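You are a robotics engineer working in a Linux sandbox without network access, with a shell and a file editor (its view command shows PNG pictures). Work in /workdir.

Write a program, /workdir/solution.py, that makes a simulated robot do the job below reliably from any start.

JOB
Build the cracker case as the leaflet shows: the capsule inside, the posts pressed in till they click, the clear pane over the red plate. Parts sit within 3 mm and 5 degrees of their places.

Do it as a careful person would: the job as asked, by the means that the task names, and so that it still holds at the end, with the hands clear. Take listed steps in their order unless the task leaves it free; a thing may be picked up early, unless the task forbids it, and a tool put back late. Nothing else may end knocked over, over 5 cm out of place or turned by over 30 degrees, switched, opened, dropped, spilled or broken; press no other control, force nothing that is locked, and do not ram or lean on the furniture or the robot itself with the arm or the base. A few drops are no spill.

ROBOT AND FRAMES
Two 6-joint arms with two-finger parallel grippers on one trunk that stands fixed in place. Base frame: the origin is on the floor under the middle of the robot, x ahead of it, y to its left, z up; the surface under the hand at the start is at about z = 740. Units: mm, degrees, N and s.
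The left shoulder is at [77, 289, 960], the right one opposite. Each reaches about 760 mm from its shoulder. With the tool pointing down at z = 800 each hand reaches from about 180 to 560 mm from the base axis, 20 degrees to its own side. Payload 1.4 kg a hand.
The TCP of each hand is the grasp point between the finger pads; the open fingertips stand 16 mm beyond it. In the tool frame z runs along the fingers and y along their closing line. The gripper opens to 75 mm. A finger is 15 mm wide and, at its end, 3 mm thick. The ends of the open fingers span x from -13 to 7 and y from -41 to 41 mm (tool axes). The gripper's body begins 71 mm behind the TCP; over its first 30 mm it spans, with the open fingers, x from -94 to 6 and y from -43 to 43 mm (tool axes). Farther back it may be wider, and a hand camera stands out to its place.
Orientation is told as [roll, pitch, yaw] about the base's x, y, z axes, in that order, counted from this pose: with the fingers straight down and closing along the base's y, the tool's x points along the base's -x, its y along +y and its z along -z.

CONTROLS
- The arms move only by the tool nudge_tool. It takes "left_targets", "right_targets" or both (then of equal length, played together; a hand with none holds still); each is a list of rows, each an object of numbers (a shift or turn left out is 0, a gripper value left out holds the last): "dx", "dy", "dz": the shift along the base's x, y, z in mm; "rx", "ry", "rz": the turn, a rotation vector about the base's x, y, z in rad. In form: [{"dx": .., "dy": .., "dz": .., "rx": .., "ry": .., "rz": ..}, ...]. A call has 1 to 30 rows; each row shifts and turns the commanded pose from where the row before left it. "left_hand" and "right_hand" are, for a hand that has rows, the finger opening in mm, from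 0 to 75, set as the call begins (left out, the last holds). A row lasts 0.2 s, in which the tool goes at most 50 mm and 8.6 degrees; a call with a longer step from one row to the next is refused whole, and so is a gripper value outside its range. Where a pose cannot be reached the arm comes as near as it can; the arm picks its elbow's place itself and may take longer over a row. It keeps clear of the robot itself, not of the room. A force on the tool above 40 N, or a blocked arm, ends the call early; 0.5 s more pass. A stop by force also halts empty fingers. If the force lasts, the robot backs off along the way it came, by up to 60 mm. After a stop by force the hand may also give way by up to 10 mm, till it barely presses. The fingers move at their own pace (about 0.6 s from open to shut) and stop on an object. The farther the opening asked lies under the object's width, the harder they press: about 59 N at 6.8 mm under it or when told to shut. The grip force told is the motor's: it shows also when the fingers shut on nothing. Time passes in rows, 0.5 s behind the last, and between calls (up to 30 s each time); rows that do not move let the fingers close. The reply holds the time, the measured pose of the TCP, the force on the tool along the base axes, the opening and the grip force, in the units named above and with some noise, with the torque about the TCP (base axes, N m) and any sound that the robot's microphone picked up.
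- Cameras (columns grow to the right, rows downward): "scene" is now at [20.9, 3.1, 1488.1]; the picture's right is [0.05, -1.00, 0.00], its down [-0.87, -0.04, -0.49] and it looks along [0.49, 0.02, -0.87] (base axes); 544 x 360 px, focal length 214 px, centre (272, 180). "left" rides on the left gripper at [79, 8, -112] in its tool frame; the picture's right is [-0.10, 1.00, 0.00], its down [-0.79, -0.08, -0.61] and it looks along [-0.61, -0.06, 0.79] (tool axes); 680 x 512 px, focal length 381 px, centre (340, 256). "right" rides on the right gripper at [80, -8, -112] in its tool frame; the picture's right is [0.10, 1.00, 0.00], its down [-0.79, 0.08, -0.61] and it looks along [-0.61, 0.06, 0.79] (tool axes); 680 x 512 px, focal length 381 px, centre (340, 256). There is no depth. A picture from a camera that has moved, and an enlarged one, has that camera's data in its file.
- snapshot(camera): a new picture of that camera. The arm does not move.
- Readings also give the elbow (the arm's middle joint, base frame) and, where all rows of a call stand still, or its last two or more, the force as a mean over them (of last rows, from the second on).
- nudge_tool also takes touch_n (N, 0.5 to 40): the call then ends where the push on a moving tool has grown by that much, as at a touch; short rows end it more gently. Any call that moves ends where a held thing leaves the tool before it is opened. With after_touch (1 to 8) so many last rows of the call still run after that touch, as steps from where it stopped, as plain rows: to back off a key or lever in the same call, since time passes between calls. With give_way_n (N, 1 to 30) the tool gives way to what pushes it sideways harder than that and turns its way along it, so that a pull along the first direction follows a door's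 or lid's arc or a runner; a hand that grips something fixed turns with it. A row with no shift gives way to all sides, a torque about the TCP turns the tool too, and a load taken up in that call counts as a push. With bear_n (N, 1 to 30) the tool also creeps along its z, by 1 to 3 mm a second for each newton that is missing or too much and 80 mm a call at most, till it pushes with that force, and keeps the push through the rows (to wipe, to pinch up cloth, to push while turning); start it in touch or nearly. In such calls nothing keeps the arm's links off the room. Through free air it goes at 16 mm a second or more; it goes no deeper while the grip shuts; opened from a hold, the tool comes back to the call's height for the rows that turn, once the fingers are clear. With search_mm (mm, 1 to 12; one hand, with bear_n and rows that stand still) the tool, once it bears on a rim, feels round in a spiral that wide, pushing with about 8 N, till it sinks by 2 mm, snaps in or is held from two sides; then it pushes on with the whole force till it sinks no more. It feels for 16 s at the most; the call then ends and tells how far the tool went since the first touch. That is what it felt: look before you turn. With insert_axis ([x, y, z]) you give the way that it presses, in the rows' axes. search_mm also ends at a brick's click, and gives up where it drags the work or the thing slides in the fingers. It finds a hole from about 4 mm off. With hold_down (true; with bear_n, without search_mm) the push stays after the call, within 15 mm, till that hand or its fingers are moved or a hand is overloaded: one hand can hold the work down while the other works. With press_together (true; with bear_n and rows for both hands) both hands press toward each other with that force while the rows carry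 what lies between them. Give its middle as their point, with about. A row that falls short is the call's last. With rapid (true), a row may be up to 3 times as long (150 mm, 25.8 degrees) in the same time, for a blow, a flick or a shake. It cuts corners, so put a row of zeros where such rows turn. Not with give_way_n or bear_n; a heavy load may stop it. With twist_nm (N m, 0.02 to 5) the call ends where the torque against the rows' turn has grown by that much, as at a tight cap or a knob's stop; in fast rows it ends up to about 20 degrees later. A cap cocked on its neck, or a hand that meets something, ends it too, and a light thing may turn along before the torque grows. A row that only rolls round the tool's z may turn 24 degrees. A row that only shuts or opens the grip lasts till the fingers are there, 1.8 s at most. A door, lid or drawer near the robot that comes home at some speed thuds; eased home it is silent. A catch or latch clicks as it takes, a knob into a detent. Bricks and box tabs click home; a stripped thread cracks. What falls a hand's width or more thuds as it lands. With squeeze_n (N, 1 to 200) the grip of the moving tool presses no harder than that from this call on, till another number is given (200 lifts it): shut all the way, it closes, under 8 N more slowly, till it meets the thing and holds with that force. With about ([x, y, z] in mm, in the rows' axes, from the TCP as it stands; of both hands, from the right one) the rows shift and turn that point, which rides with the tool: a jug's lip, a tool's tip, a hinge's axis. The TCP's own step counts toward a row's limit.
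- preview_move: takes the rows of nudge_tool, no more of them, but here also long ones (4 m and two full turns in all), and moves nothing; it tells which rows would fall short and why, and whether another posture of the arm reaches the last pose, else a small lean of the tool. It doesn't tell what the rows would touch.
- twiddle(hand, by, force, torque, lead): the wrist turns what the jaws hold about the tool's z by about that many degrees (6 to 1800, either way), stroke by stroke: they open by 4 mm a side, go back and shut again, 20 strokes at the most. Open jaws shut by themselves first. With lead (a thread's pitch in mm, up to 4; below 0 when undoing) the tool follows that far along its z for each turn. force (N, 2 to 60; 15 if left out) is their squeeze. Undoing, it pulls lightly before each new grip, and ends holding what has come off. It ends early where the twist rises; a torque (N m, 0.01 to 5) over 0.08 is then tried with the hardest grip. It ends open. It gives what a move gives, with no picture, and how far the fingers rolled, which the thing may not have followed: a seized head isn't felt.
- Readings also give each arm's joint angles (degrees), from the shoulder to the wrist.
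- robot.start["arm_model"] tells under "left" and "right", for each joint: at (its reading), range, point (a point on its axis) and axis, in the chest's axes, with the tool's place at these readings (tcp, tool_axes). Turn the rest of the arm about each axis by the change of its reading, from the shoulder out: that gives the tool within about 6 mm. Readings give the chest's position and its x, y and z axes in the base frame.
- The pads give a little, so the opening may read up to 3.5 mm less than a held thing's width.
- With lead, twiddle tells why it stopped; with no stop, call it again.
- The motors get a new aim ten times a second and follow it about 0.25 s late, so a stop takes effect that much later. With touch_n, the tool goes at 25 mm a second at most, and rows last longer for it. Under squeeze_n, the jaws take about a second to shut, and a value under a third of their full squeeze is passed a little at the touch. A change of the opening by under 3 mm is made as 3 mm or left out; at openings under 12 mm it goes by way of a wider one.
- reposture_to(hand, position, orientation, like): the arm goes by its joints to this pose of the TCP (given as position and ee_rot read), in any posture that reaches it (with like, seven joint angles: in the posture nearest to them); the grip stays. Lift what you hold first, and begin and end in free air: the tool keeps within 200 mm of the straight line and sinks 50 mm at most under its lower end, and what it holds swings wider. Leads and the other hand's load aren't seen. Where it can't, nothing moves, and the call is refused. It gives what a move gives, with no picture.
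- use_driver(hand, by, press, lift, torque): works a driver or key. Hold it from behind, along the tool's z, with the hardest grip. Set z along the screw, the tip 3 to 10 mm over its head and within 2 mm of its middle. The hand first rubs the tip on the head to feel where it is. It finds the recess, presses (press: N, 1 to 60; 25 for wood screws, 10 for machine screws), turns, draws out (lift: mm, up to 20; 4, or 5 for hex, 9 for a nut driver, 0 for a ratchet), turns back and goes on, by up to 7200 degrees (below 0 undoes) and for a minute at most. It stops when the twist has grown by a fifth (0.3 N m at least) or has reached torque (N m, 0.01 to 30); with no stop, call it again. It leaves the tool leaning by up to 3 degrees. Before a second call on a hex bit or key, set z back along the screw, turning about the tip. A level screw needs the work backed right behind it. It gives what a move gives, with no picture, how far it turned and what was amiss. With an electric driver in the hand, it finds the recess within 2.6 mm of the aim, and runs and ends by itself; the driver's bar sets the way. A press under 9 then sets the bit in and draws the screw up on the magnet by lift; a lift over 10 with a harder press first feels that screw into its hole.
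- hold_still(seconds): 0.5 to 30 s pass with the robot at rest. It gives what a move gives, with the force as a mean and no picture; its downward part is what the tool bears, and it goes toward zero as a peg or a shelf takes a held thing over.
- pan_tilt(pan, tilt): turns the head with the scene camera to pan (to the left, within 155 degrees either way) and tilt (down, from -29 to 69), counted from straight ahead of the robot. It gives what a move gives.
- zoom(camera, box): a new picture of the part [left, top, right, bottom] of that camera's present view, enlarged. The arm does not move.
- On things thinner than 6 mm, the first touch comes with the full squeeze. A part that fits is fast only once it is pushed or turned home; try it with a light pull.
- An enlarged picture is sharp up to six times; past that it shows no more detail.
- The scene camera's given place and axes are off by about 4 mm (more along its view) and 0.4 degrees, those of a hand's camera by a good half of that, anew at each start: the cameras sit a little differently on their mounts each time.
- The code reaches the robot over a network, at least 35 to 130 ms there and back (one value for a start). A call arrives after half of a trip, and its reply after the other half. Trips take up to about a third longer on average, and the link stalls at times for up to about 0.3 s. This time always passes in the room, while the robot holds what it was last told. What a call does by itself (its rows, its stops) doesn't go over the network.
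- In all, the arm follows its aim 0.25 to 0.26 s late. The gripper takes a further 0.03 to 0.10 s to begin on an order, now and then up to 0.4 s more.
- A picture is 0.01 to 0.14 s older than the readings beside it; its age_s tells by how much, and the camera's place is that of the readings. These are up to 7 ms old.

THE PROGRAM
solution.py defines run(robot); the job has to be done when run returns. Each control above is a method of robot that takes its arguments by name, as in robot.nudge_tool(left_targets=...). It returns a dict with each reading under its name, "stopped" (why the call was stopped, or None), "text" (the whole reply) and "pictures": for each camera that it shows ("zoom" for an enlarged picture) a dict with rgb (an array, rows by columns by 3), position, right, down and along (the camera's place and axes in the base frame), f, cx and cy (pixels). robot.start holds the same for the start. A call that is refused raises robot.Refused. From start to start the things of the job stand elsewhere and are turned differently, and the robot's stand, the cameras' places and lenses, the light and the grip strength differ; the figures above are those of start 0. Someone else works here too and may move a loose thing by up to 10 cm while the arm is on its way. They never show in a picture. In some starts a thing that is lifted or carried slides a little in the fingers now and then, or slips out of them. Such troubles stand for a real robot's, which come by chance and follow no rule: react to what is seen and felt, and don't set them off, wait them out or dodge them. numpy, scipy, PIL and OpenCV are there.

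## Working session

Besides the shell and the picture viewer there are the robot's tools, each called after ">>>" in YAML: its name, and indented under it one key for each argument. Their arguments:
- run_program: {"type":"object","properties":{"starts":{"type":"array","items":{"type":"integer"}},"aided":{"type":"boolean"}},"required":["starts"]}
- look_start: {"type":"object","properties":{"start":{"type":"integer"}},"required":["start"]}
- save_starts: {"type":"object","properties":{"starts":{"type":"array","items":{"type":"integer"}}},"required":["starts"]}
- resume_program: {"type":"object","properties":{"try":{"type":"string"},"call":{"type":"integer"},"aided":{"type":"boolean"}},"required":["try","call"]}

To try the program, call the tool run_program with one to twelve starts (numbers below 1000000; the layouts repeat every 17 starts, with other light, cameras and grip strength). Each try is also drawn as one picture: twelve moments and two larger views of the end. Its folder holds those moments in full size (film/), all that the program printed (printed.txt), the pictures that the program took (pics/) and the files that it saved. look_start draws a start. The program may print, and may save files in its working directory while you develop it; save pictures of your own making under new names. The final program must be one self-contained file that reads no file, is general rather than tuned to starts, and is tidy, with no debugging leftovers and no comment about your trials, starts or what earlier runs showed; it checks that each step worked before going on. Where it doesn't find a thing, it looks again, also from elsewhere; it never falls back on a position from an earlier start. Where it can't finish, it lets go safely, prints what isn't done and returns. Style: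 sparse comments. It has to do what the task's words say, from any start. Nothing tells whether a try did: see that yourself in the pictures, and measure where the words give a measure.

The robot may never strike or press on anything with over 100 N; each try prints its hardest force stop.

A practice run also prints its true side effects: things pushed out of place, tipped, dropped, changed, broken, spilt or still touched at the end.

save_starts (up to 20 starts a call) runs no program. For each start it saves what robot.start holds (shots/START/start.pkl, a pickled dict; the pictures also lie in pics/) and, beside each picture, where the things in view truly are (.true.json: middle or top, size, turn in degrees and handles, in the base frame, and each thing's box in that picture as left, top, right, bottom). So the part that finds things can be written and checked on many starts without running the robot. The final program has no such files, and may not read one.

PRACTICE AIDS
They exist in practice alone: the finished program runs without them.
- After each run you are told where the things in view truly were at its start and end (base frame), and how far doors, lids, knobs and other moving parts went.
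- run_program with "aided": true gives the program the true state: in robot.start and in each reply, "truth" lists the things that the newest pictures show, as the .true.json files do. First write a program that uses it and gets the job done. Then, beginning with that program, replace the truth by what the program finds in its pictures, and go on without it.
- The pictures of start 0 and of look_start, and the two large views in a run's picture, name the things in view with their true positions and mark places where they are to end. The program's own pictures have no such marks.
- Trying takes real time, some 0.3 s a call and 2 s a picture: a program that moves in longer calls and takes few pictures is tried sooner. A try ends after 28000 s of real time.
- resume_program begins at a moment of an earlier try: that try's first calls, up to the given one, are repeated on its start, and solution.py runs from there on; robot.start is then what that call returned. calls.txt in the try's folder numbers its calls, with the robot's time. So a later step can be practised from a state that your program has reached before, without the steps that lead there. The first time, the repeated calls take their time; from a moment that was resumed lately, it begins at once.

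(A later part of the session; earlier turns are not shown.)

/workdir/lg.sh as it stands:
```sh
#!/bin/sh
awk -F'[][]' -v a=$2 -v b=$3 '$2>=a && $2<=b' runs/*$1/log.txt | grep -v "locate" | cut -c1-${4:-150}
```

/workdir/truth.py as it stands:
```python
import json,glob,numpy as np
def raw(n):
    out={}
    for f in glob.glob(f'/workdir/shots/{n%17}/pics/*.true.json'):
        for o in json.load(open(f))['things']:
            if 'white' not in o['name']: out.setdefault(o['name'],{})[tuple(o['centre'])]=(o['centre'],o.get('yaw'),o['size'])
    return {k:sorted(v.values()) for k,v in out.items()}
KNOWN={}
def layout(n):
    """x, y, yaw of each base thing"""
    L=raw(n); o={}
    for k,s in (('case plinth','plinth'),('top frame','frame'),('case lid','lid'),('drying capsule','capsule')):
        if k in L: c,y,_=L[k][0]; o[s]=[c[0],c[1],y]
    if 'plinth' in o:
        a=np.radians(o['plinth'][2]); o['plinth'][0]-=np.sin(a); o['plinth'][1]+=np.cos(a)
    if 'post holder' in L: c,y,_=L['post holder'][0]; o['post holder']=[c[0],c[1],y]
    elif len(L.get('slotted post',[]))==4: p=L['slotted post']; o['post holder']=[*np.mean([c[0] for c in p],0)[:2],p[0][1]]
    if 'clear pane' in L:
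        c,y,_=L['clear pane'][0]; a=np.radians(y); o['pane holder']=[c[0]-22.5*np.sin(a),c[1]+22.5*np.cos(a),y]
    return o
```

```bash
cd /workdir && cat src/g_*.py
```

```text
# ---------------------------------------------------------------- the job

TRIES = 5


class Job(Bench):
    """The steps of the job."""

    def __init__(self, robot):
        super().__init__(robot)
        self.placed, self.taken_from = [], None

    @property
    def troubles(self):
        return Failed, self.robot.Refused, np.linalg.LinAlgError

    def hover(self, arm, thing, grasp, lift, opening):
        """Brings the open hand over a grasp on a thing, and measures it from there."""
        self.park(self.other(arm))
        doubt = np.sqrt(np.trace(arm.calibration.predict(joints(arm.side, thing.pose @ grasp))[1][:3, :3]))
        self.travel(arm, raised(thing.pose @ grasp, lift + min(doubt, 20)), opening)
        for _ in range(2):
            self.look([thing], [arm], search=thing.chain()[-1:])
            over = raised(thing.pose @ grasp, lift - 6)
            if np.linalg.norm((over - arm.hand.pose)[:2, 3]) < 4:
                break
            arm.line(over)

    def close_on(self, arm, thing, grasp, width, sink=0.0):
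        pose = thing.pose @ grasp @ inv(arm.jaws.T)
        arm.line(pose)
        arm.settle(pose)
        say('at grasp', log6(inv(thing.pose @ grasp) @ arm.hand.pose))
        if apart(arm.hand.pose, pose)[0] > 8:
            raise Failed('the hand does not get to ' + thing.name)
        if sink:
            arm.line(raised(pose, -sink), free=False)
        arm.grip(0)
        say('width', arm.width)
        if not width - 4 < arm.width < width + 2.5:
            raise Failed('the fingers did not close on ' + thing.name)

    def hold(self, arm, part, grasp):
        """Notes that the fingers have closed on a part, and centred it."""
        off = log6(inv(arm.jaws.pose) @ part.pose @ grasp)
        part.parent, arm.held = arm.jaws, part
        part.put(exp6(off * (1, 0, 1, 0, 1, 0)) @ inv(grasp), (0, 0, 0, 0, 0, 1.5 * (part is self.lid)))
        part.loosen((1, 0.15, 1, 0.25, 1, 0.15), inv(part.T))

    def take(self, parts, places):
        """Picks up one of the parts, unless one is held already; returns the arm that holds it and its place."""
        parts, places = self.left_over(parts, places)
        for arm in self.arms:
            if arm.held:
                return self.assign(arm, places)
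        part, arm, grasp, place = self.choose(parts, places)
        kind = KINDS[part.shape]
        say('take', part.name, arm.name, 'tilt %.0f' % (180 - lean_of(grasp)), grasp[:3, 3], 'place', log6(place))
        self.hover(arm, part, grasp, kind.lift, kind.opening)
        self.close_on(arm, part, grasp, kind.width)
        lift = max(kind.lift, (kind.entry + 12) * (np.hypot(*(part.at - self.plinth.at)[:2]) < 110))
        self.taken_from = part.pose
        self.hold(arm, part, grasp)
        arm.line(raised(arm.hand.pose, lift), 8)
        self.check_hold(arm)
        return self.assign(arm, [place])

    def assign(self, arm, places):
        """The arm that puts the held part in, and the turned place; hands the part over if that is easier."""
        part, other = arm.held, self.other(arm)
        kind, hold = KINDS[part.shape], inv(arm.load)[None]
        cost = self.putting(arm, part, places, hold)
        if cost.min() > HAND_OVER:
            onward = self.putting(other, part, places, kind.grasps) + passing_costs(arm.side, kind, hold)
            say('assign', cost.min(), onward.min())
            if onward.min() < cost.min():
                self.hand_over(arm, other, kind.grasps[onward.min((0, 1)).argmin()])
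                arm, cost = other, onward
        if not np.isfinite(cost.min()):
            raise Failed('the place of %s is out of reach' % part.name)
        n, k, _ = np.unravel_index(cost.argmin(), cost.shape)
        return arm, places[n] @ kind.turns[k]

    def hand_over(self, giver, taker, grasp):
        part, hold = giver.held, inv(giver.load)
        kind = KINDS[part.shape]
        cost = (meeting_costs(giver.side, kind, hold[None]) + meeting_costs(taker.side, kind, grasp[None]))[:, 0]
        use, obstacles = np.argsort(cost)[:200], Obstacles(self.fixtures + self.boxes())
        room = np.minimum(obstacles.clearance(self.balls(giver, joints(giver.side, MEETINGS[use] @ hold)), 80.0),
                          obstacles.clearance(self.balls(taker, joints(taker.side, MEETINGS[use] @ grasp)), 80.0))
        meeting = MEETINGS[use[np.argmin(cost[use] + crowding(room - 25) + self.whim(len(use)))]]
        say('meeting', meeting[:3, 3], yaw_of(meeting), hold[:3, 3], 180 - lean_of(hold), grasp[:3, 3], 180 - lean_of(grasp))
        self.park(taker)
        self.travel(giver, meeting @ hold)
        self.check_hold(giver)
        self.travel(taker, raised(part.pose @ grasp, kind.lift + 10), kind.opening + 10)
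        self.look([], self.arms)
        taker.line(raised(part.pose @ grasp, kind.lift - 6))
        self.close_on(taker, part, grasp, kind.width)
        self.hold(taker, part, grasp)
        giver.held = None
        giver.grip(kind.opening + 10)
        giver.line(raised(giver.hand.pose, kind.lift), 8)
        self.check_hold(taker)
        self.park(giver)

    def check_hold(self, arm):
        if arm.width < KINDS[arm.held.shape].width * 0.5 - 0.5:
            raise Failed(arm.held.name + ' has slipped out')

    def measure(self, arm, cameras=None):
        """Where the held part is, in the plinth's frame."""
        part = arm.held
        self.check_hold(arm)
        self.look([part, self.plinth], cameras or [arm], search=[part])
        return inv(self.plinth.pose) @ part.pose

    def hand_for(self, arm, pose):
        return self.plinth.pose @ pose @ inv(arm.load)

    def line_up(self, arm, pose, point, near, cameras=None, tries=4):
        """Moves the held part to a pose over the plinth, till a point of it is seen that near."""
        for k in range(tries):
            arm.approach(self.hand_for(arm, pose))
            off = inv(pose) @ self.measure(arm, cameras)
            miss = apply(off, point) - point
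            say('line_up', miss, log6(off)[3:], 'inhand', log6(inv(arm.held.T))[:3], 'jaws', log6(arm.jaws.T)[1::2])
            if np.linalg.norm(miss[:2]) < near * (1 + 0.15 * k) and abs(miss[2]) < 3.5 and apart(off, np.eye(4))[1] < 1.5:
                return
        if np.linalg.norm(miss) > 6 or apart(off, np.eye(4))[1] > 4:
            raise Failed(arm.held.name + ' cannot be lined up')

    def lower(self, arm, pose, force, step=4.0):
        """Lowers the held part straight to a pose's height, and bears on it with a force."""
        part = arm.held
        drop = part.at[2] - (self.plinth.pose @ pose)[2, 3]
        path, point = arm.path_to(raised(arm.hand.pose, -drop), step), part.at - (0, 0, drop)
        path = path + arm.lead(path[-1] - arm.q)
        bearing = arm.push(path[-1], point, (0, 0, -force))
        arm.play(np.vstack([path, path[-1] + np.linspace(0, 1, int(force / 4) + 2)[1:, None] * bearing]))
        return path[-1], point

    def release(self, arm, place):
        """Lets go of the held part in its place."""
        part, kind = arm.held, KINDS[arm.held.shape]
        arm.play([arm.q + arm.bias] * 2)
        arm.held, part.parent = None, self.plinth
        part.put(place, kind.play)
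        arm.grip(kind.width + 14, 3)
        arm.line(raised(arm.hand.pose, kind.lift), 8)

    def confirm(self, part, place, cameras, near=3.0):
        """Checks that a part sits in its place."""
        try:
            self.look([part, self.plinth], cameras)
        except Failed:
            if part not in self.panes:
                self.lose(part, part.at[2])
            raise
        say('placed', part.name, log6(inv(place) @ part.T))
        if np.greater(apart(place, part.T), (near, 4)).any():
            raise Failed(part.name + ' does not sit in its place')
        self.placed.append(part)

    def lose(self, part, z):
        pose = flat(*part.at[:2], z, yaw_of(part.pose))
        part.parent = None
        part.put(pose, FOUND)
        self.lost.append(part)

    def set_capsule(self):
        arm, place = self.take([self.capsule], [CAPSULE_PLACE])
        self.enter(arm, place, self.bring(arm, place, 7), 7, 2)
        self.release(arm, place)
        self.confirm(self.capsule, place, [arm])

    def bring(self, arm, place, depth, watched=False):
        """Carries the held part over its place; returns the cameras that see it there."""
        self.travel(arm, self.hand_for(arm, raised(place, depth + 20)))
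        cameras = [arm]
        if watched:
            below = arm.held.at - (0, 0, arm.held.shape.radius - 60)
            cameras = self.watch(arm, flat(*below, yaw_of(arm.hand.pose)), self.hand_for(arm, place))
        self.plinth.loosen(PUSHED)
        self.measure(arm, cameras)
        return cameras

    def enter(self, arm, place, cameras, depth, force):
        """Lines the held part up over a hole and lowers it till it has gone in."""
        part, point = arm.held, (0, 0, arm.held.shape.corners[:, 2].min())
        for aside in ((0, 0), (0, 0), (1.5, 0), (-1.5, 0), (0, 1.5), (0, -1.5)):
            self.line_up(arm, shift(*aside, depth + 6) @ place, point, 1.1, cameras)
            seat = self.lower(arm, place, force)
            height = (inv(self.plinth.pose) @ part.pose)[2, 3] - place[2, 3]
            say('entered', height, arm.force)
            if height < depth * 0.55:
                return seat
            arm.line(raised(arm.hand.pose, 8), free=False)
        raise Failed(part.name + ' does not go in')

    def left_over(self, parts, places):
        """The parts that aren't in place yet, and the places that are still empty."""
        done = [part.T[:3, 3] for part in parts if part in self.placed]
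        return ([part for part in parts if part not in self.placed],
                [place for place in places if all(np.linalg.norm(place[:3, 3] - at) > 40 for at in done)])

    def set_post(self):
        arm, place = self.take(self.posts, POST_PLACES)
        arm.snapped = False
        seat, point = self.enter(arm, place, self.bring(arm, place, TENON), TENON, 4)
        for force in (17, 23, 29, 34):
            if not arm.snapped:
                arm.play(seat + np.linspace(force - 6, force, 2)[:, None] * arm.push(seat, point, (0, 0, -1)))
                say('press', force, arm.force, (inv(place) @ inv(self.plinth.pose) @ arm.held.pose)[:3, 3])
        if not arm.snapped:
            raise Failed('a post does not click')
        self.placed.append(arm.held)
        self.release(arm, place)
        self.look([], [arm])

    def set_pane(self, shape, places):
        arm, place = self.take([pane for pane in self.panes if pane.shape is shape], places)
        self.insert_pane(arm, place)

    def insert_pane(self, arm, place):
        """One lower corner goes between the posts and is rubbed along its post into the slot; then the other end is swung into its own."""
        pane = arm.held
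        if pane.T[0, 0] < 0:
            pane.T = pane.T @ turn('z', 180)
            pane.cov = block_diag(*[np.diag([-1, -1, 1])] * 2) @ pane.cov @ block_diag(*[np.diag([-1, -1, 1])] * 2)
            place = place @ turn('z', 180)
        near, far, aside = np.array([PANE / 2, 0, 0]), np.array([-PANE / 2, 0, 0]), 0.0

        def slanted(x, depth, slant):
            return place @ shift(x, aside, POST_HEIGHT - depth) @ turn('y', slant) @ shift(-PANE / 2)

        def angles(pose):
            return arm.reading_for(self.hand_for(arm, pose))

        def ends():
            pose = inv(place) @ self.measure(arm, cameras)
            say('ends', apply(pose, [near, far]).ravel() - (0, 0, 130, 0, 0, 130), log6(pose)[3:], arm.force)
            return apply(pose, [near, far])

        self.travel(arm, self.hand_for(arm, slanted(54, -22, 7)))
        cameras = self.watch(arm, self.plinth.pose @ raised(place, POST_HEIGHT + 10), self.hand_for(arm, place))
        self.plinth.loosen(PUSHED)
        pane.loosen(SLID, inv(pane.T))
        ends()
        for _ in range(4):
            self.line_up(arm, slanted(54, 7, 7), near, 2.5, cameras)
            along, across = (self.plinth.pose @ place)[:3, :2].T
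            corner, goal = apply(pane.pose, near), angles(slanted(66, 7, 7))
            press = arm.lead(goal - arm.q) + arm.push(goal, corner, 0.5 * along)
            wave = np.interp(np.arange(1, 22), (0, 2, 5, 9, 13, 18, 21), (0, 0.55, -0.8, 1.05, -1.3, 1.3, 0))
            arm.play(np.vstack([np.linspace(arm.told, goal + press, 4)[1:],
                                goal + press + wave[:, None] * arm.push(goal, corner, across)]))
            x, y, _ = ends()[0]
            if 61.6 < x < 66 and abs(y) < 5.5:
                break
            aside -= 2.5 * np.sign(y)
            arm.line(shift(*-10 * along) @ arm.hand.pose, free=False)
        else:
            raise Failed(pane.name + ' does not find its slot')
        aside = 0.5 * y
        for depth, width in ((19, 0), (19, 0.35), (21, 0.5), (23, 0.6), (25, 0.7)):
            goal = angles(slanted(65, depth, 4))
            goal += arm.lead(goal - arm.q) + arm.push(goal, corner, 0.5 * along)
            wave = np.interp(np.arange(1, 14 if width else 2), (0, 3, 9, 13), (0, 1, -1, 0))
            arm.play(np.vstack([np.linspace(arm.told, goal, 3 if width else 6)[1:],
                                goal + wave[:, None] * arm.push(goal, corner, (0, 0, 0), (0, 0, width))]))
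            first, second = ends()
            if second[2] < POST_HEIGHT - 3.5 and abs(second[1] - first[1]) < 3.5:
                break
        else:
            raise Failed(pane.name + ' does not find its second slot')
        arm.line(self.hand_for(arm, raised(place, POST_HEIGHT - 30)), 4, free=False)
        if np.abs(ends()[:, 1]).max() > 5.5:
            raise Failed(pane.name + ' has left its slots')
        arm.line(self.hand_for(arm, raised(place, 10)), 8, free=False)
        self.lower(arm, place, 2)
        if np.abs(ends()[:, 1:]).max() > 6:
            raise Failed(pane.name + ' does not go down')
        self.release(arm, place)
        self.confirm(pane, place, cameras)

    def set_cover(self, part, place, depth):
        arm, place = self.take([part], [place])
        cameras = self.bring(arm, place, depth, True)
        self.enter(arm, place, cameras, depth, 2)
        self.release(arm, place)
        self.confirm(part, place, cameras, 2.2)

    def slide(self, arm, base, goal, drag):
        """Drags a thing that the hand grips over the table to a pose."""
        hold, point = inv(base.pose) @ arm.hand.pose, base.at.copy()
        way = (goal - base.pose)[:3, 3]
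        distance, angle = apart(base.pose, goal)
        poses = between(base.pose, goal, int(max(distance / 40, angle / 15)) + 1)
        lead = arm.push(arm.q, point, drag * way / max(distance, 30)) + arm.lead(arm.reading_for(goal @ hold) - arm.q)
        for k, pose in enumerate([*poses, goal, goal]):
            path = arm.path_to(pose @ hold, 6)
            arm.play(path + lead)
            base.T = arm.hand.pose @ inv(hold)
            say('slide', log6(inv(pose) @ base.pose), arm.force, lead)
            lead = lead + 0.6 * np.clip(path[-1] - arm.q, -3, 3)
            distance, angle = apart(base.pose, goal)
            if distance < 5 and angle < 3:
                break
        arm.play([arm.q + 0.3 * lead] * 2)
        base.put(flat(*(arm.hand.pose @ inv(hold))[:2, 3], goal[2, 3], yaw_of(arm.hand.pose @ inv(hold))), FOUND)

    def plan_rack(self):
        return rack_place(self.rack, self.panes, self.boxes(*self.group(self.rack), *self.group(self.plinth), *self.posts), self.edge)

    def place_plinth(self):
        rack = self.plan_rack()
        blue, clear = ([rack @ pane.T for pane in self.panes if pane.shape is shape] for shape in (BLUE_PANE, CLEAR_PANE))
        jobs = [(KINDS[POST], [post.pose for post in self.posts], POST_PLACES), (KINDS[BLUE_PANE], blue, PANE_PLACES[1:]),
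                (KINDS[CLEAR_PANE], clear, PANE_PLACES[:1]), (KINDS[FRAME], [self.frame.pose], [FRAME_PLACE]),
                (KINDS[LID], [self.lid.pose], [LID_PLACE])]
        goal = work_place(self.plinth, jobs, self.boxes(*self.group(self.plinth)) + boxes_of(self.rack, rack), self.edge)
        say('plinth', self.plinth.at, yaw_of(self.plinth.pose), '->', goal[:3, 3], yaw_of(goal))
        if apart(goal, self.plinth.pose) < (1, 1):
            return
        grasps, tilts = ring_grasps()
        obstacles, options = Obstacles(self.fixtures + self.boxes(*self.group(self.plinth))), []
        for arm in self.arms:
            q = joints(arm.side, np.array([raised(self.plinth.pose @ grasps, 40), self.plinth.pose @ grasps, goal @ grasps]))
            cost = tilts + (strain(q) + crowding(obstacles.clearance(arm_balls(arm.side, q, 70)))).sum(0)
            options.append((cost.min(), arm, grasps[cost.argmin()]))
        cost, arm, grasp = min(options, key=lambda option: option[0])
        say('ring', arm.name, cost, 180 - lean_of(grasp))
        self.hover(arm, self.plinth, grasp, 44, 70)
        self.close_on(arm, self.plinth, grasp, 50, 6)
        self.slide(arm, self.plinth, goal, 4.5)
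        arm.grip(70, 3)
        arm.line(raised(arm.hand.pose, 48), 8)
        self.look([self.plinth], [arm], search=[self.plinth])
        say('plinth off goal', log6(inv(goal) @ self.plinth.pose))

    def draw_rack(self):
        """Draws the pane holder a little nearer by one of its panes, if they are hard to reach."""
        goal, kind, options = self.plan_rack(), KINDS[BLUE_PANE], []
        say('rack', log6(inv(self.rack.pose) @ goal))
        if apart(goal, self.rack.pose) < (1, 1):
            return
        for pane, arm in itertools.product(self.panes, self.arms):
            q = joints(arm.side, np.array([raised(pane.pose @ kind.grasps, kind.lift), pane.pose @ kind.grasps, goal @ pane.T @ kind.grasps]))
            room = Obstacles(self.fixtures + self.boxes(*self.group(self.rack))).clearance(arm_balls(arm.side, q, kind.opening))
            room[1] = Obstacles(self.boxes(pane)).clearance(arm_balls(arm.side, q[1], kind.opening))
            cost = kind.costs + (strain(q) + crowding(room)).sum(0) + abs(pane.T[1, 3]) / 100
            options.append((cost.min(), arm, pane, kind.grasps[cost.argmin()]))
        cost, arm, pane, grasp = min(options, key=lambda option: option[0])
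        say('rack grasp', arm.name, cost, pane.T[1, 3], 180 - lean_of(grasp))
        if np.isfinite(cost):
            self.hover(arm, pane, grasp, kind.lift, kind.opening)
            self.close_on(arm, pane, grasp, kind.width)
            self.slide(arm, self.rack, goal, 2.5)
            arm.grip(kind.opening, 3)
            arm.line(raised(arm.hand.pose, kind.lift), 8)
            self.look([self.rack], [arm], search=[self.rack])
            say('rack off goal', log6(inv(goal) @ self.rack.pose))

    def rise(self, arm):
        """Lifts the hand straight up till it is clear, with what it holds; an empty hand opens first."""
        part = arm.held
        if part and arm.width < KINDS[part.shape].width * 0.5 - 0.5:
            say('LOST', part.name, part.at)
            arm.held = None
            self.lose(part, self.taken_from[2, 3])
        if not arm.held and arm.opening < arm.width + 2:
            arm.grip(arm.width + 16)
        heights = np.arange(0, 170, 8.0)
        q = joints(arm.side, raised(arm.hand.pose, heights))
        room = np.minimum(self.obstacles(arm).clearance(self.balls(arm, q)), 12)
        room[1:][np.maximum.accumulate(leeway(q[1:]) < 0)] = -99
        if room.argmax():
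            arm.line(raised(arm.hand.pose, heights[room.argmax()]), free=False)

    def put_back(self, arm):
        """Returns the held part to where it was taken from."""
        kind, pose = KINDS[arm.held.shape], self.taken_from @ inv(arm.load)
        self.travel(arm, raised(pose, kind.lift))
        arm.approach(raised(pose, kind.lift - 10))
        arm.line(pose, 4, free=False)
        arm.held.attach(None, FOUND)
        arm.held = None
        arm.grip(kind.opening)
        arm.line(raised(arm.hand.pose, kind.lift), 8)

    def withdraw(self):
        """Lets go safely and takes the hands clear."""
        for arm in sorted(self.arms, key=lambda arm: arm.held is not None):
            for _ in range(2):
                try:
                    arm.resync()
                    self.rise(arm)
                    if arm.held:
                        self.put_back(arm)
                    self.park(arm)
                    break
                except self.troubles as reason:
                    print('While withdrawing:', reason)

    def attempt(self, step, *arguments):
        """Does a step; after a mishap it frees the hands, looks at the whole table again and tries anew."""
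        count = len(self.placed)
        for self.mishaps in range(TRIES):
            try:
                for arm in self.arms * bool(self.mishaps):
                    arm.resync()
                    self.rise(arm)
                if self.mishaps or not self.edge:
                    self.survey()
                if len(self.placed) == count:
                    step(*arguments)
                return True
            except self.troubles as reason:
                say('FAILED', step.__name__, reason)
                print('Mishap:', reason)
        return False

    def build(self):
        """Goes through the leaflet's steps; returns those that aren't done."""
        steps = [('the capsule', self.set_capsule), (None, self.place_plinth)]
        steps += [('a post', self.set_post)] * 4 + [(None, self.draw_rack)]
        steps += [('a blue pane', self.set_pane, BLUE_PANE, PANE_PLACES[1:])] * 3
        steps += [('the clear pane', self.set_pane, CLEAR_PANE, PANE_PLACES[:1]),
                  ('the top frame', self.set_cover, self.frame, FRAME_PLACE, SKIRT),
                  ('the lid', self.set_cover, self.lid, LID_PLACE, PLUG)]
        for arm in self.arms:
            arm.resync()
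        del steps[:self.__dict__.setdefault('stage', 0)]  # DEV
        while steps and (self.attempt(*steps[0][1:]) or not steps[0][0]):
            self.stage += 1; checkpoint(self, steps[0][1].__name__)  # DEV
            steps.pop(0)
        return [name for name, *_ in steps if name]


def run(robot):
    job = Job(robot)
    missing = job.build()
    job.withdraw()
    print('Not done: ' + ', '.join(missing) if missing else 'The cracker case is built.')
```

```bash
cd /workdir && ls runs | tail -30; ls runs/030_start139 | head -40; cat runs/030_start139/printed.txt | head -40; grep -n "snap\|sound" runs/030_start139/calls.txt | grep -v snapshot | head; head -5 runs/030_start139/calls.txt
```

```text
025_start68
025_start82
025_start83
025_start99
026_start83
027_start108
028_start109
028_start110
028_start111
028_start112
028_start113
028_start114
028_start115
028_start116
028_start118
028_start125
028_start142
029_start125
030_start119
030_start120
030_start121
030_start122
030_start123
030_start124
030_start126
030_start127
030_start132
030_start139
030_start159
030_start176
calls.txt
ck_126_set_post.pkl
ck_31_set_capsule.pkl
ck_45_place_plinth.pkl
ck_63_set_post.pkl
ck_85_set_post.pkl
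film
film.png
fits
log.pkl
log.txt
pics
printed.txt
solution.py
Mishap: the left arm was stopped: stopped in row 4 (left hand): the arm was blocked (hand on something outside); the commanded pose is now the measured one
Mishap: the plinth is not found
Mishap: the plinth is not found
Mishap: the plinth is not found
Mishap: the plinth is not found
Not done: a post, a blue pane, a blue pane, a blue pane, the clear pane, the top frame, the lid
1 0.8 s reposture_to
2 1.6 s reposture_to
3 6.3 s nudge_tool
4 9.7 s nudge_tool
5 10.8 s pan_tilt
```

```bash
cd /workdir && ./lg.sh 030_start139 0 200 170 | head -120; cat plan_sim.py
```

```text
[7] fit 1 0.0s 
[7] fit 2 0.0s 
[7] fit 3 0.0s 
[7] fit 4 0.0s 
[7] fit 5 0.0s 
[7] fit 6 0.0s 
[7] fit 7 0.0s 
[7] fit 8 0.0s 
[7] fit 9 0.0s 
[7] fit 10 0.0s 
[7] fit 11 0.0s 
[7] fit 12 0.0s 
[7] fit 13 0.0s 
[7] fit 14 0.1s 
[7] fit 15 0.1s 
[7] fit 16 0.1s 
[7] fit 17 0.1s 
[7] fit 18 0.0s 
[7] fit 19 0.0s 
[10] fit 20 0.4s  < 6.0mm 0.5d>
[10] choose [2.] (0,) 0
[10] take the capsule right tilt 20 [ 0.  0. 29.] place [0. 0. 0. 0. 0. 0.]
[13] fit 21 0.3s  caps:0.91/0.88 hold:0.28/0.18 post:0.32/0.25 post:0.18/0.16 <ight hand 12.3mm 3.3d>
[15] fit 22 0.3s  caps:0.96/0.96 <e capsule 0.1mm 8.8d> hold:0.27/0.18 post:0.20/0.18 <ight hand 2.8mm 0.3d>
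[18] at grasp [ 0.5  0.2  0.8  0.  -0.2 -0. ]
[19] width 39.3
[22] fit 23 0.4s  plin:0.77/0.65 <he plinth 1.1mm 0.1d> caps:0.97/0.96 <e capsule 0.5mm 1.2d> <ight hand 6.8mm 0.5d>
[24] fit 24 0.5s  plin:0.70/0.49 caps:0.96/0.92 <ight hand 2.7mm 0.3d>
[24] fit 25 0.3s  plin:0.70/0.49 caps:0.96/0.92 <ight hand 2.7mm 0.3d>
[24] line_up [ 0.4 -3.7  0.8] [-0.1 -0.1 -0.1] inhand [-0.3  0.1 28.6] jaws [0.8 0.1 0.2]
[26] fit 26 0.2s  plin:0.68/0.48 caps:0.96/0.92
[26] fit 27 0.2s  plin:0.68/0.48 caps:0.96/0.92
[26] line_up [-0.9 -0.7  1.5] [ 0.   0.1 -0.3] inhand [-0.3  0.1 28.6] jaws [0.8 0.1 0.3]
[27] entered -1.5538043662592145 [ 0.  -0.2  1.7]
[31] fit 28 0.3s  plin:0.81/0.73 caps:0.93/0.90 <e capsule 0.9mm 2.0d> <ight hand 1.5mm 0.2d>
[31] placed the capsule [ 0.6  0.1 -0.7  0.7  1.9 -0. ]
[31] == checkpoint set_capsule sim 46 real 64
[31] plinth [528.9 -99.8 764.6] 1.4017946033982838 -> [455.  -71.8 764.6] -13.598205396601717
[31] ring right 1.6256815867673835 16.0
[33] fit 29 0.3s  plin:0.84/0.77 <ight hand 2.2mm 0.2d>
[35] at grasp [-1.2 -1.6 -1.6  0.  -0.3 -0.4]
[37] width 48.1
[38] slide [-11.4   4.6   0.1   0.    2.    0.7] [ 4.6 -0.6  0.8] [ 1.4 -0.   0.9  4.4  3.1 -1.4]
[39] slide [-8.4 -0.2 -0.1 -0.1  2.2  0.2] [4.8 0.8 2.4] [ 0.9 -0.   1.1  3.2  2.4 -1.2]
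[40] slide [-8.1 -0.5 -0.3 -0.1  1.5  0.2] [ 3.  -0.5  2. ] [ 0.8 -0.1  1.4  2.1  1.6 -1.1]
[41] slide [-7.8 -0.9 -0.3 -0.1  1.4  0.2] [ 0.4 -1.1  2.3] [ 0.7 -0.   1.2  1.4  1.  -0.9]
[45] fit 30 0.4s  plin:0.82/0.74 <he plinth 2.8mm 0.1d> <ight hand 2.1mm 0.2d>
[45] plinth off goal [-5.8 -3.4  0.1  0.  -0.   0.1]
[45] == checkpoint place_plinth sim 69 real 95
[45] choose [2.4 0.5 0.3 0.5 2.5 0.7 0.6 0.7 2.1 0.8 0.6 0.8 1.8 0.5 0.3 0.5] (1, 3, 0, 2) 3
[45] take a post right tilt 12 [  0.   0. 118.] place [-70. -70.   0.   0.   0. 180.]
[47] fit 31 0.6s  post:0.97/0.97 <ight hand 2.8mm 0.9d>
[48] at grasp [-0.2 -1.9 -0.1  0.  -0.2 -0.3]
[49] width 19.4
[53] fit 32 0.5s  plin:0.83/0.81 post:0.86/0.77 <a post 1.6mm 0.4d> <ight hand 1.3mm 0.1d>
[55] fit 33 0.4s  plin:0.84/0.83 post:0.88/0.83 <ight hand 1.8mm 0.3d>
[55] line_up [ 1.7 -0.2  1.1] [ 0.1  0.  -0.3] inhand [  0.9   0.3 114.8] jaws [0.7 0.  0.4]
[57] fit 34 0.6s  plin:0.84/0.83 post:0.90/0.85
[57] line_up [-0.  -0.7 -0.2] [-0.3 -0.   0.1] inhand [  0.8   0.3 114.9] jaws [0.7 0.  0.4]
[58] entered 1.5299125044897437 [1.1 0.3 7.1]
[59] press 17 [-1.2  0.  18.1] [-3.4  0.6 -1.3]
[63] fit 35 0.4s 
[63] == checkpoint set_post sim 103 real 159
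[63] choose [2.1 0.5 0.5 2.5 0.7 0.7 2.  0.6 0.6] (2, 1, 0) 0
[63] take a post right tilt 20 [  0.   0. 118.] place [ 70. -70.   0.  -0.  -0. -90.]
[65] fit 36 0.2s  post:0.73/0.67 <ight hand 4.5mm 0.4d>
[65] fit 37 0.2s  post:0.72/0.67 <ight hand 4.5mm 0.4d>
[67] fit 38 0.2s  post:0.69/0.71
[67] fit 39 0.2s  post:0.69/0.71
[69] at grasp [ 0.  -1.5  0.9  0.  -0.1 -0.6]
[70] width 19.4
[73] fit 40 0.3s  plin:0.95/0.96 post:0.79/0.84 <a post 2.4mm 0.5d> <ight hand 1.7mm 0.3d>
[75] fit 41 0.3s  plin:0.94/0.96 post:0.78/0.75
[75] line_up [0.2 1.9 1.8] [0.3 0.2 0.1] inhand [ -3.7  -0.2 116.9] jaws [ 0.6 -0.   0.5]
[77] fit 42 0.2s  plin:0.96/0.97 post:0.77/0.75
[77] line_up [-0.3  1.7  0.4] [ 0.1  0.3 -0.3] inhand [ -4.   -0.3 116.7] jaws [ 0.6 -0.   0.5]
[79] fit 43 0.2s  plin:0.94/0.94 post:0.80/0.82
[79] line_up [-0.6 -0.2  0.1] [-0.1 -0.1  0.2] inhand [ -4.   -0.3 116.7] jaws [ 0.6 -0.   0.5]
[80] entered 1.093970227315026 [2.8 0.8 8.3]
[81] press 17 [ 0.6 -0.3 18.2] [ 3.3 -0.9 -3.4]
[85] fit 44 0.2s  <ight hand 1.5mm 0.1d>
[85] == checkpoint set_post sim 135 real 215
[85] choose [2.5 0.6 2.  0.6] (1, 0) 0
[85] take a post right tilt 20 [  0.   0. 118.] place [-70.  70.   0.   0.   0.  90.]
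[87] fit 45 0.2s  post:0.95/0.95 <ight hand 1.6mm 0.4d>
[89] at grasp [ 0.1  0.8 -0.8 -0.4  0.1 -0. ]
[90] width 19.6
[94] fit 46 0.2s  plin:0.81/0.75 post:0.75/0.60 <a post 5.8mm 2.8d> <ight hand 2.7mm 0.5d>
[94] fit 47 0.2s  plin:0.82/0.77 post:0.77/0.59 <a post 5.5mm 3.1d> <ight hand 2.7mm 0.5d>
[96] fit 48 0.3s  plin:0.69/0.63 post:0.80/0.59
[96] fit 49 0.2s  plin:0.69/0.63 post:0.80/0.59
[96] line_up [-0.  -2.1 -1.8] [-0.1 -0.5  0.5] inhand [ -1.2  -0.1 120.1] jaws [ 0.6 -0.   0.3]
[98] fit 50 0.2s  plin:0.79/0.71 post:0.80/0.63
[98] line_up [-1.7  0.9  1.7] [ 0.2  0.2 -0.4] inhand [ -1.   -0.1 120.3] jaws [ 0.6 -0.   0.3]
[100] fit 51 0.2s  plin:0.70/0.61 post:0.80/0.61
[100] fit 52 0.2s  plin:0.70/0.61 post:0.80/0.62
[100] line_up [0.9 0.8 1.1] [ 0.  -0.2  0.3] inhand [ -1.2  -0.  120.1] jaws [ 0.6 -0.   0.3]
[101] entered 12.048552595339856 [ 1.6 -0.1 10.7]
[104] fit 53 0.2s  plin:0.74/0.68 post:0.80/0.60
[104] fit 54 0.2s  plin:0.74/0.67 post:0.83/0.63
[104] line_up [0.9 1.1 0.3] [0.2 0.  0. ] inhand [ -1.3   0.  120.1] jaws [ 0.6 -0.1  0.2]
[106] fit 55 0.2s  plin:0.69/0.63 post:0.79/0.51
[106] fit 56 0.2s  plin:0.69/0.63 post:0.80/0.48
[106] line_up [-1.6 -1.8  0.6] [-0.2 -0.2 -0.3] inhand [ -1.3   0.  120.1] jaws [ 0.7 -0.1  0.2]
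[108] fit 57 0.2s  plin:0.70/0.62 post:0.78/0.53
[108] fit 58 0.2s  plin:0.70/0.62 post:0.78/0.53
[108] line_up [ 0.4 -1.  -1.4] [-0.1 -0.1  0.5] inhand [ -1.2   0.1 120.2] jaws [ 0.7 -0.1  0.2]
[109] entered 11.59562199656557 [ 2.   1.7 11.5]
[112] fit 59 0.2s  plin:0.79/0.72 post:0.79/0.51 <a post 1.4mm 0.5d>
[112] line_up [-0.2 -0.2  1.5] [ 0.1 -0.2  0.2] inhand [ -1.4   0.  120.1] jaws [ 0.7 -0.1  0.2]
[113] entered 11.620725736971622 [ 1.5  0.6 11.1]
[116] fit 60 0.2s  plin:0.78/0.77 post:0.82/0.53 <a post 3.3mm 1.1d>
[116] line_up [3.6 1.3 2.6] [-0.1 -1.2 -0.6] inhand [ -2.5  -0.  119.6] jaws [ 0.6 -0.1  0.2]
[118] fit 61 0.2s  plin:0.86/0.85 post:0.90/0.91 <a post 2.1mm 0.8d>
[118] line_up [ 3.6 -1.7 -3.3] [-0.1 -1.2  0.4] inhand [ -2.8  -0.  119.5] jaws [ 0.7 -0.1  0.2]
[120] fit 62 0.2s  plin:0.95/0.96 post:0.92/0.94
[120] line_up [0.7 0.1 0.1] [-0.  -0.1  0.1] inhand [ -2.9  -0.1 119.4] jaws [ 0.6 -0.   0.2]
[121] entered 0.04739584228013882 [-1.8 -1.7  4.1]
[122] press 17 [ 1.3 -0.9 16.4] [ 1.5 -2.3 -3.3]
[126] fit 63 0.1s  <ight hand 1.1mm 0.1d>
import sys
from truth import layout
VERB=False
def say(*a):
    if VERB: print(*a,file=sys.stderr)
    NOTES.append(a)
class Dummy: 
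    Refused=Exception
def kin_play(self, qs, opening=None, **o):
    if opening is not None:
        self.opening=opening; self.width=max(opening, getattr(self,'stop',0))
    self.aim=links(self.side,np.clip(qs[-1],*RANGE.T))[6]; self.place(self.aim.copy()); self.snapped=True
    self.hand.shape = hand_shape(round(self.width / 2) * 2, self.side)
Arm.play=kin_play; Arm.resync=lambda s:None; Arm.lead=lambda s,m:0*m; Arm.push=lambda s,*a:np.zeros(6); Arm.note_lag=lambda s,*a:None
Arm.error=lambda s,q:np.eye(4)
Bench.look=lambda s,*a,**k:None
Bench.survey=lambda s:[s.park(a) for a in s.arms]
_close=Job.close_on
def close_on(s,arm,thing,grasp,width,sink=0):
    arm.stop=width-.5; _close(s,arm,thing,grasp,width,0)
Job.close_on=close_on
def insert_pane(s,arm,place):
    s.travel(arm,s.hand_for(arm,raised(place,POST_HEIGHT+22)))
    c=s.watch(arm,s.plinth.pose@raised(place,POST_HEIGHT+10),s.hand_for(arm,place))
    if c[1] is None: NOTES.append(('NOWATCH',))
    arm.line(s.hand_for(arm,place)); p=arm.held; s.release(arm,place); s.placed.append(p)
Job.insert_pane=insert_pane
def checkpoint(*a): pass
def sample(seed):
    r=np.random.default_rng(seed); U=r.uniform
    while True:
        y0=U(-130,135)
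        L={'plinth':[U(350,550),y0+U(-10,10),U(-180,180)],'frame':[U(315,435),y0+U(205,300),U(-15,15)+90*r.integers(4)],
           'lid':[U(500,720),y0+U(200,340),U(-180,180)],'capsule':[U(265,640),y0+U(-170,150),U(-180,180)],
           'post holder':[U(275,395),y0+U(-300,-185),U(-106,-76)],'pane holder':[U(445,565),y0+U(-320,-200),U(-113,-64)]}
        sh={'plinth':PLINTH,'frame':FRAME,'lid':LID,'capsule':CAPSULE,'post holder':POST_HOLDER,'pane holder':PANE_HOLDER}
        N={k:Node(flat(v[0],v[1],0,v[2]+90*0),shape=sh[k]) for k,v in L.items()}
        ok=all(np.hypot(L[k][0]-60,L[k][1]-300*np.sign(L[k][1]+(60 if k=='lid' else 0)))<lim for k,lim in(('lid',668),('capsule',630))) and abs(L['lid'][1])<430 and L['post holder'][1]>-345 and L['pane holder'][1]>-380 and L['pane holder'][1]<-120
        for a,b in itertools.permutations(N,2):
            if not ok: break
            o=Obstacles([(T,(h[0],h[1],300)) for T,h in boxes_of(N[a])])
            ok=o.clearance(carried(N[b].pose,outline(N[b].shape)))>22 and np.hypot(*(N[a].at-N[b].at)[:2])>75
        if ok: return L
def trial(seed):
    global NOTES
    NOTES=[]
    L=layout(seed) if seed<17 else sample(seed)
    j=restore(Dummy(),'runs/028_start125/ck_30_set_capsule.pkl')
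    j.placed=[]; j.stage=0; j.capsule.parent=None; j.mishaps=0
    j.fixtures=BODY+[TABLE_TOP]+[(shift(790,L['plinth'][1]+30,TABLE)@turn('y',8)@shift(100),(100,250,280))]
    j.edge=min(j.edge, min(v[0] for v in L.values())-45)
    for a in j.arms:
        a.calibration=Calibration(a.side); a.bias=np.zeros(6); a.jaws.T=np.eye(4); a.play([np.array([50*a.side,-8,100,80,0,0.])],75)
    for k,n in (('plinth',j.plinth),('frame',j.frame),('lid',j.lid),('capsule',j.capsule),('post holder',j.holder),('pane holder',j.rack)):
        n.put(flat(L[k][0],L[k][1],TABLE+24*(k=='plinth'),L[k][2]),1)
    import io,contextlib
    with contextlib.redirect_stdout(io.StringIO()): missing=j.build()
    s=''
    for a in NOTES:
        if a[0]=='choose':
            n=len(a[2]); c=a[1][a[3]*n+a[2][a[3]]]
            s+=' %.1f'%c if c>2.9 else ' .'
        if a[0]=='meeting': s+='H'
        if a[0]=='NOWATCH': s+='w'
        if a[0]=='FAILED' and str(a[2]) not in s: s+=' [%s: %s]'%(a[1],a[2])
    return '%d %s %s'%(seed,'MISSING %d'%len(missing) if missing else 'ok',s[:260])
if __name__=='__main__':
    import multiprocessing as mp
    seeds=eval(sys.argv[1])
    if len(seeds)==1: VERB=True; print(layout(seeds[0]) if seeds[0]<17 else sample(seeds[0])); print(trial(seeds[0]))
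    else:
        with mp.Pool(os.cpu_count()) as p:
            for l in p.imap(trial,seeds): print(l,flush=True)
```

```bash
cd /workdir && cat off.py; grep -n "FAILED" runs/030_start176/log.txt runs/030_start123/log.txt; grep -h "ends" runs/030_start176/log.txt | cut -c1-130 | head -60
```

```text
import json,glob,re
from PIL import Image
def load(p):
    d=json.load(open(p[:-4]+'.json')); d['rgb']=np.array(Image.open(p).convert('RGB')); return d
print({k:v for k,v in load('runs/030_start139/pics/000_left.png').items() if k!='rgb'})
def finger_edges(view, hand, opening):
    ys=np.arange(-7,7.1,.2); out=[]
    for s in (-1,1):
        t,y=np.meshgrid(np.linspace(0.1,0.9,40),ys,indexing='ij')
        pts=np.stack([-9-28*t, s*opening/2+y, 16-30*t],-1)
        px=view.project(apply(hand,pts.reshape(-1,3))).reshape(*t.shape,2).astype(np.float32)
        L=cv2.remap(view.shades[...,0].copy(),px,None,cv2.INTER_LINEAR)
        g=np.median(-s*np.gradient(L,axis=1),0)
        out.append((ys[g.argmax()],g.max()*100))
    return out
res=[]
for d in sorted(glob.glob('runs/02[58]_*')+glob.glob('runs/030_*')):
    arm=None; out={}
    for l in open(d+'/log.txt'):
        m=re.search(r'take (.*) (left|right) tilt',l)
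        if m: arm=m[2]
        if 'meeting' in l: arm='left' if arm=='right' else 'right'
        m=re.search(r'jaws \[\s*(\S+)',l)
        if m: out[arm]=float(m[1])
    s=d[9:]
    for name,side in (('left',1),('right',-1)):
        if name not in out: continue
        pic=load(d+'/pics/000_%s.png'%name)
        # nominal mount from the data of start 0
        st=pickle.load(open('shots/0/start.pkl','rb'))
        class R: start=st
        C=Arm(name,R).camera.T
        lg=pickle.load(open(d+'/log.pkl','rb'))
        j=restore(None,sorted(glob.glob(d+'/ck_*capsule.pkl'))[0]); C=j.arms[side<0].camera.T
        v=View(pic,Node(C)); (a,ga),(b,gb)=finger_edges(v,np.eye(4),75)
        s+=' | %5.1f vs %5.1f  half %.1f  g %2.0f %2.0f'%((a+b)/2,out[name],(b-a)/2,ga,gb); res.append(((a+b)/2-out[name],side))
    print(s)
r=np.array(res); print([(np.median(r[r[:,1]==s,0]),np.std(r[r[:,1]==s,0])) for s in (1,-1)])
runs/030_start176/log.txt:136:[136] FAILED set_pane a blue pane is not seen where it was
runs/030_start176/log.txt:185:[179] FAILED set_pane a blue pane does not go down
runs/030_start123/log.txt:140:[131] FAILED set_pane a blue pane is not seen where it was
runs/030_start123/log.txt:168:[143] FAILED set_pane a blue pane is not seen where it was
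[157] ends [ 58.7   0.4  25.8 -68.7  -1.3  38.7] [0.6 5.8 0.8] [-1.7 -1.2 -1.4]
[169] ends [ 63.2   0.3  -9.  -63.6   0.8   8. ] [ 0.2  7.7 -0.3] [ 0.6 -0.3 -1.2]
[172] ends [ 63.   -0.5 -18.7 -64.5  -0.2  -7.8] [ 0.1  4.9 -0.2] [-2.2 -2.  -1.7]
[175] ends [ 63.5   0.  -31.  -64.5  -0.1 -30.8] [-0.1  0.1  0.1] [-3.5 -2.4 -2.8]
[179] ends [  63.4   -0.5 -125.3  -64.6   -1.1 -123.9] [-0.6  0.6  0.3] [0.7 0.5 4.6]
[194] ends [ 57.4   3.1  21.1 -69.9   2.3  34.5] [0.4 6.  0.3] [ 0.5 -1.4 -0.3]
[200] ends [ 63.6   0.5  -7.1 -63.3   1.1   9.9] [ 0.2  7.6 -0.3] [ 1.3  1.5 -0.5]
[203] ends [ 63.4  -0.4 -16.6 -64.2  -0.1  -6.3] [ 0.1  4.6 -0.1] [-1.1 -1.7 -0.6]
[206] ends [ 63.1   0.2 -30.5 -64.9   0.1 -29.7] [-0.2  0.4  0. ] [-2.8 -1.2 -1.6]
[210] ends [  61.1    0.1 -129.3  -66.9   -0.2 -127.4] [-0.2  0.8  0.1] [0.4 0.4 4.1]
[226] ends [ 57.1   1.   24.9 -70.    1.5  40.4] [-0.   6.9 -0.2] [-0.9  0.  -0.4]
[235] ends [ 64.    0.2  -9.  -62.9   1.5   7.8] [ 0.1  7.5 -0.6] [ 5.7 -1.7  1.3]
[238] ends [ 63.6  -0.7 -18.3 -63.9  -0.2  -7.1] [-0.1  5.  -0.2] [-2.1 -0.5 -0.9]
[241] ends [ 64.4  -0.8 -32.4 -63.6  -0.4 -32.1] [ 0.3  0.1 -0.1] [-3.8  0.8 -2. ]
[245] ends [  68.3   -0.4 -128.8  -59.7   -0.6 -130.3] [ 0.  -0.7  0.1] [-3.3  1.2  4.4]
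[262] ends [ 59.    5.9  22.3 -68.4   6.6  34.3] [ 0.8  5.4 -0.4] [2.8 0.3 1.3]
[271] ends [ 64.3   0.7  -6.8 -62.6  -0.1   9.7] [0.5 7.4 0.4] [5.8 3.1 1.1]
[274] ends [ 64.1   1.  -16.7 -63.5   0.7  -6.5] [0.1 4.6 0.2] [-3.8 -2.3 -2.3]
[277] ends [ 63.5   0.6 -29.5 -64.5   0.5 -28.4] [-0.3  0.5  0. ] [-3.2 -2.  -2.2]
[281] ends [  64.2    0.1 -129.1  -63.8    0.2 -129.1] [ 0.  -0.  -0.1] [-1.  -1.   4.5]
[298] ends [ 62.5   7.9  17.6 -65.    5.3  28.8] [0.9 5.1 1.1] [-0.6 -3.8 -1.2]
[313] ends [ 64.2  -1.7  -9.2 -62.7  -0.5   7.4] [-0.6  7.5 -0.5] [ 0.9  0.1 -1.1]
[316] ends [ 63.7  -0.6 -18.6 -63.9  -1.   -9.2] [-0.1  4.2  0.2] [-1.8 -2.4 -1.5]
[319] ends [ 63.2  -0.5 -29.8 -64.8  -0.9 -29.8] [-0.4  0.   0.2] [-2.5 -3.  -1.8]
[323] ends [  64.5   -0.3 -128.9  -63.5   -0.9 -129.3] [-0.1 -0.2  0.3] [0.5 3.3 6.4]
```

```bash
cd /workdir && ./lg.sh 030_start139 126 200 190 | head -60; nproc
```

```text
[126] fit 63 0.1s  <ight hand 1.1mm 0.1d>
[126] == checkpoint set_post sim 200 real 317
[126] choose [2.4] (0,) 0
[126] take a post left tilt 36 [  0.   0. 118.] place [70. 70.  0.  0.  0.  0.]
[130] fit 64 0.2s  post:0.94/0.91 <left hand 7.8mm 3.2d>
[132] fit 65 0.2s  post:0.76/0.73 <left hand 2.6mm 0.3d>
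[132] fit 66 0.2s  hold:0.27/0.26 <st holder 22.7mm 2.5d> post:0.27/0.28 <left hand 2.7mm 0.3d>
[132] WEAK a post 0.2565652777454087
[134] at grasp [-0.8 -1.1 -0.3  0.2  0.   0.2]
[135] width 19.4
[138] fit 67 0.2s  plin:0.89/0.78 <he plinth 1.7mm 0.6d> post:0.52/0.45 <a post 3.3mm 2.1d> <left hand 3.8mm 0.5d> <left jaws 4.1mm 0.4d>
[138] fit 68 0.2s  plin:0.89/0.78 <he plinth 1.7mm 0.6d> post:0.64/0.54 <a post 12.0mm 6.1d> <left hand 3.8mm 0.5d>
[140] fit 69 0.2s  plin:0.93/0.85 post:0.79/0.55 <a post 1.1mm 0.9d> <left hand 1.1mm 0.3d>
[140] line_up [1.4 2.4 2.4] [ 0.1 -1.2 -0.3] inhand [  4.1   0.1 108.1] jaws [ 4.   0.2 -0.2]
[142] fit 70 0.2s  plin:0.93/0.85 post:0.82/0.55 <a post 1.4mm 0.2d>
[142] line_up [1.4 1.3 0.6] [-0.  -0.4 -0.2] inhand [  4.4   0.1 109.4] jaws [ 4.   0.2 -0.3]
[144] fit 71 0.2s  plin:0.92/0.86 post:0.75/0.54
[144] fit 72 0.2s  plin:0.92/0.86 post:0.79/0.54
[144] line_up [ 3.1 -0.2  0.5] [-0.1 -0.8  0.4] inhand [  5.2   0.1 109.4] jaws [ 4.   0.1 -0.4]
[146] fit 73 0.4s  plin:0.92/0.84 post:0.84/0.53 <a post 2.1mm 1.0d>
[146] line_up [ 1.  -2.4 -0.8] [-0.4 -1.   0.1] inhand [  5.6   0.1 110.7] jaws [ 4.   0.1 -0.3]
[147] entered 16.29990620362412 [-1.8 -0.1 12.1]
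[150] fit 74 0.2s  plin:0.91/0.82 post:0.85/0.53 <a post 3.6mm 1.1d>
[150] line_up [ 2.8 -0.7 -3.6] [ 0.1 -1.1  0.2] inhand [  4.4   0.2 111.8] jaws [ 4.   0.  -0.2]
[152] fit 75 0.2s  plin:0.90/0.81 post:0.88/0.54 <a post 1.6mm 0.1d>
[152] line_up [ 3.2 -1.8 -3.5] [-0.6 -0.6  0.1] inhand [  3.4   0.2 113. ] jaws [ 4.   0.  -0.1]
[154] fit 76 0.2s  plin:0.92/0.78 post:0.83/0.56 <a post 2.9mm 2.2d>
[154] line_up [-1.7 -2.  -4.6] [-0.3  2.   0.2] inhand [  1.4   0.1 114.6] jaws [ 4.   0.  -0.1]
[156] fit 77 0.2s  plin:0.91/0.60 post:0.74/0.57
[156] fit 78 0.2s  plin:0.91/0.60 post:0.73/0.57
[156] line_up [-0.1 -0.3  3.2] [-0.  -0.   0.1] inhand [  1.3   0.  115. ] jaws [ 4.  -0.  -0.1]
[157] entered 11.605844832974412 [-4.4  1.4 10.7]
[160] fit 79 0.2s  plin:0.90/0.60 post:0.79/0.57
[160] line_up [0.3 0.6 3. ] [0.1 0.3 0.2] inhand [  0.9   0.  115. ] jaws [ 4.  -0.  -0.1]
[161] entered 11.918383092565705 [-1.1 -1.5 10.6]
[164] fit 80 0.3s  plin:0.92/0.59 post:0.80/0.57 <a post 2.2mm 0.1d>
[164] line_up [ 0.5 -2.6 -1.9] [-0.2  0.1  0.2] inhand [  0.    0.  116.9] jaws [ 4.  -0.  -0.1]
[166] fit 81 0.2s  plin:0.90/0.60 post:0.74/0.57 <a post 3.8mm 1.7d>
[166] fit 82 0.2s  plin:0.90/0.60 post:0.70/0.57 <a post 3.6mm 1.9d>
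[166] line_up [-3.3 -0.4  3.9] [-0.1  1.6  0.1] inhand [ -0.9   0.  114.1] jaws [ 4.  0. -0.]
[168] fit 83 0.3s  plin:0.89/0.66 post:0.63/0.53 <a post 2.3mm 1.1d>
[168] fit 84 0.2s  plin:0.89/0.66 post:0.95/0.56 <a post 2.6mm 0.3d>
[168] line_up [ 0.8  2.  -1.4] [ 0.2 -0.3  0. ] inhand [ -1.1   0.1 116.6] jaws [ 4.  0. -0.]
[170] fit 85 0.2s  plin:0.91/0.72 post:0.86/0.57 <a post 3.9mm 2.7d>
[170] line_up [ 5.  -0.7 -1.7] [-0.2 -3.   0.2] inhand [  0.5   0.  117.2] jaws [ 4.  0. -0.]
[171] entered -2.5504255087046204 [-3.1  1.9  3.4]
[172]   * nudge_tool stopped in row 4 (left hand): the arm was blocked (hand on something outside); the commanded pose is now the measured one []
[173] FAILED set_post the left arm was stopped: stopped in row 4 (left hand): the arm was blocked (hand on something outside); the commanded pose is now the measured one
[178] RESYNC left [ 0.5 -0.7  0.5  8.8  1.2 -2.5] [-0.1 -0.4  0.3 -0.9  0.1 -0.2]
[182] fit 86 0.1s  plin:0.24/0.22 <he plinth 9.4mm 4.9d>
[182] fit 87 0.1s  plin:0.21/0.16 <he plinth 10.6mm 0.4d>
[182] fit 88 0.1s  plin:0.21/0.17 <he plinth 4.5mm 2.7d>
[182] fit 89 0.1s  plin:0.16/0.16 <he plinth 3.3mm 3.3d>
[182] fit 90 0.1s  plin:0.21/0.19 <he plinth 0.8mm 1.3d>
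[182] fit 91 0.0s  <top frame 4.6mm 3.2d>
[182] fit 92 0.0s  <top frame 4.5mm 3.2d>
[182] fit 93 0.0s  <top frame 4.5mm 3.2d>
[182] fit 94 0.0s  <top frame 4.5mm 3.1d>
[182] fit 95 0.0s  fram:0.09/0.06
[182] fit 96 0.0s 
2
```

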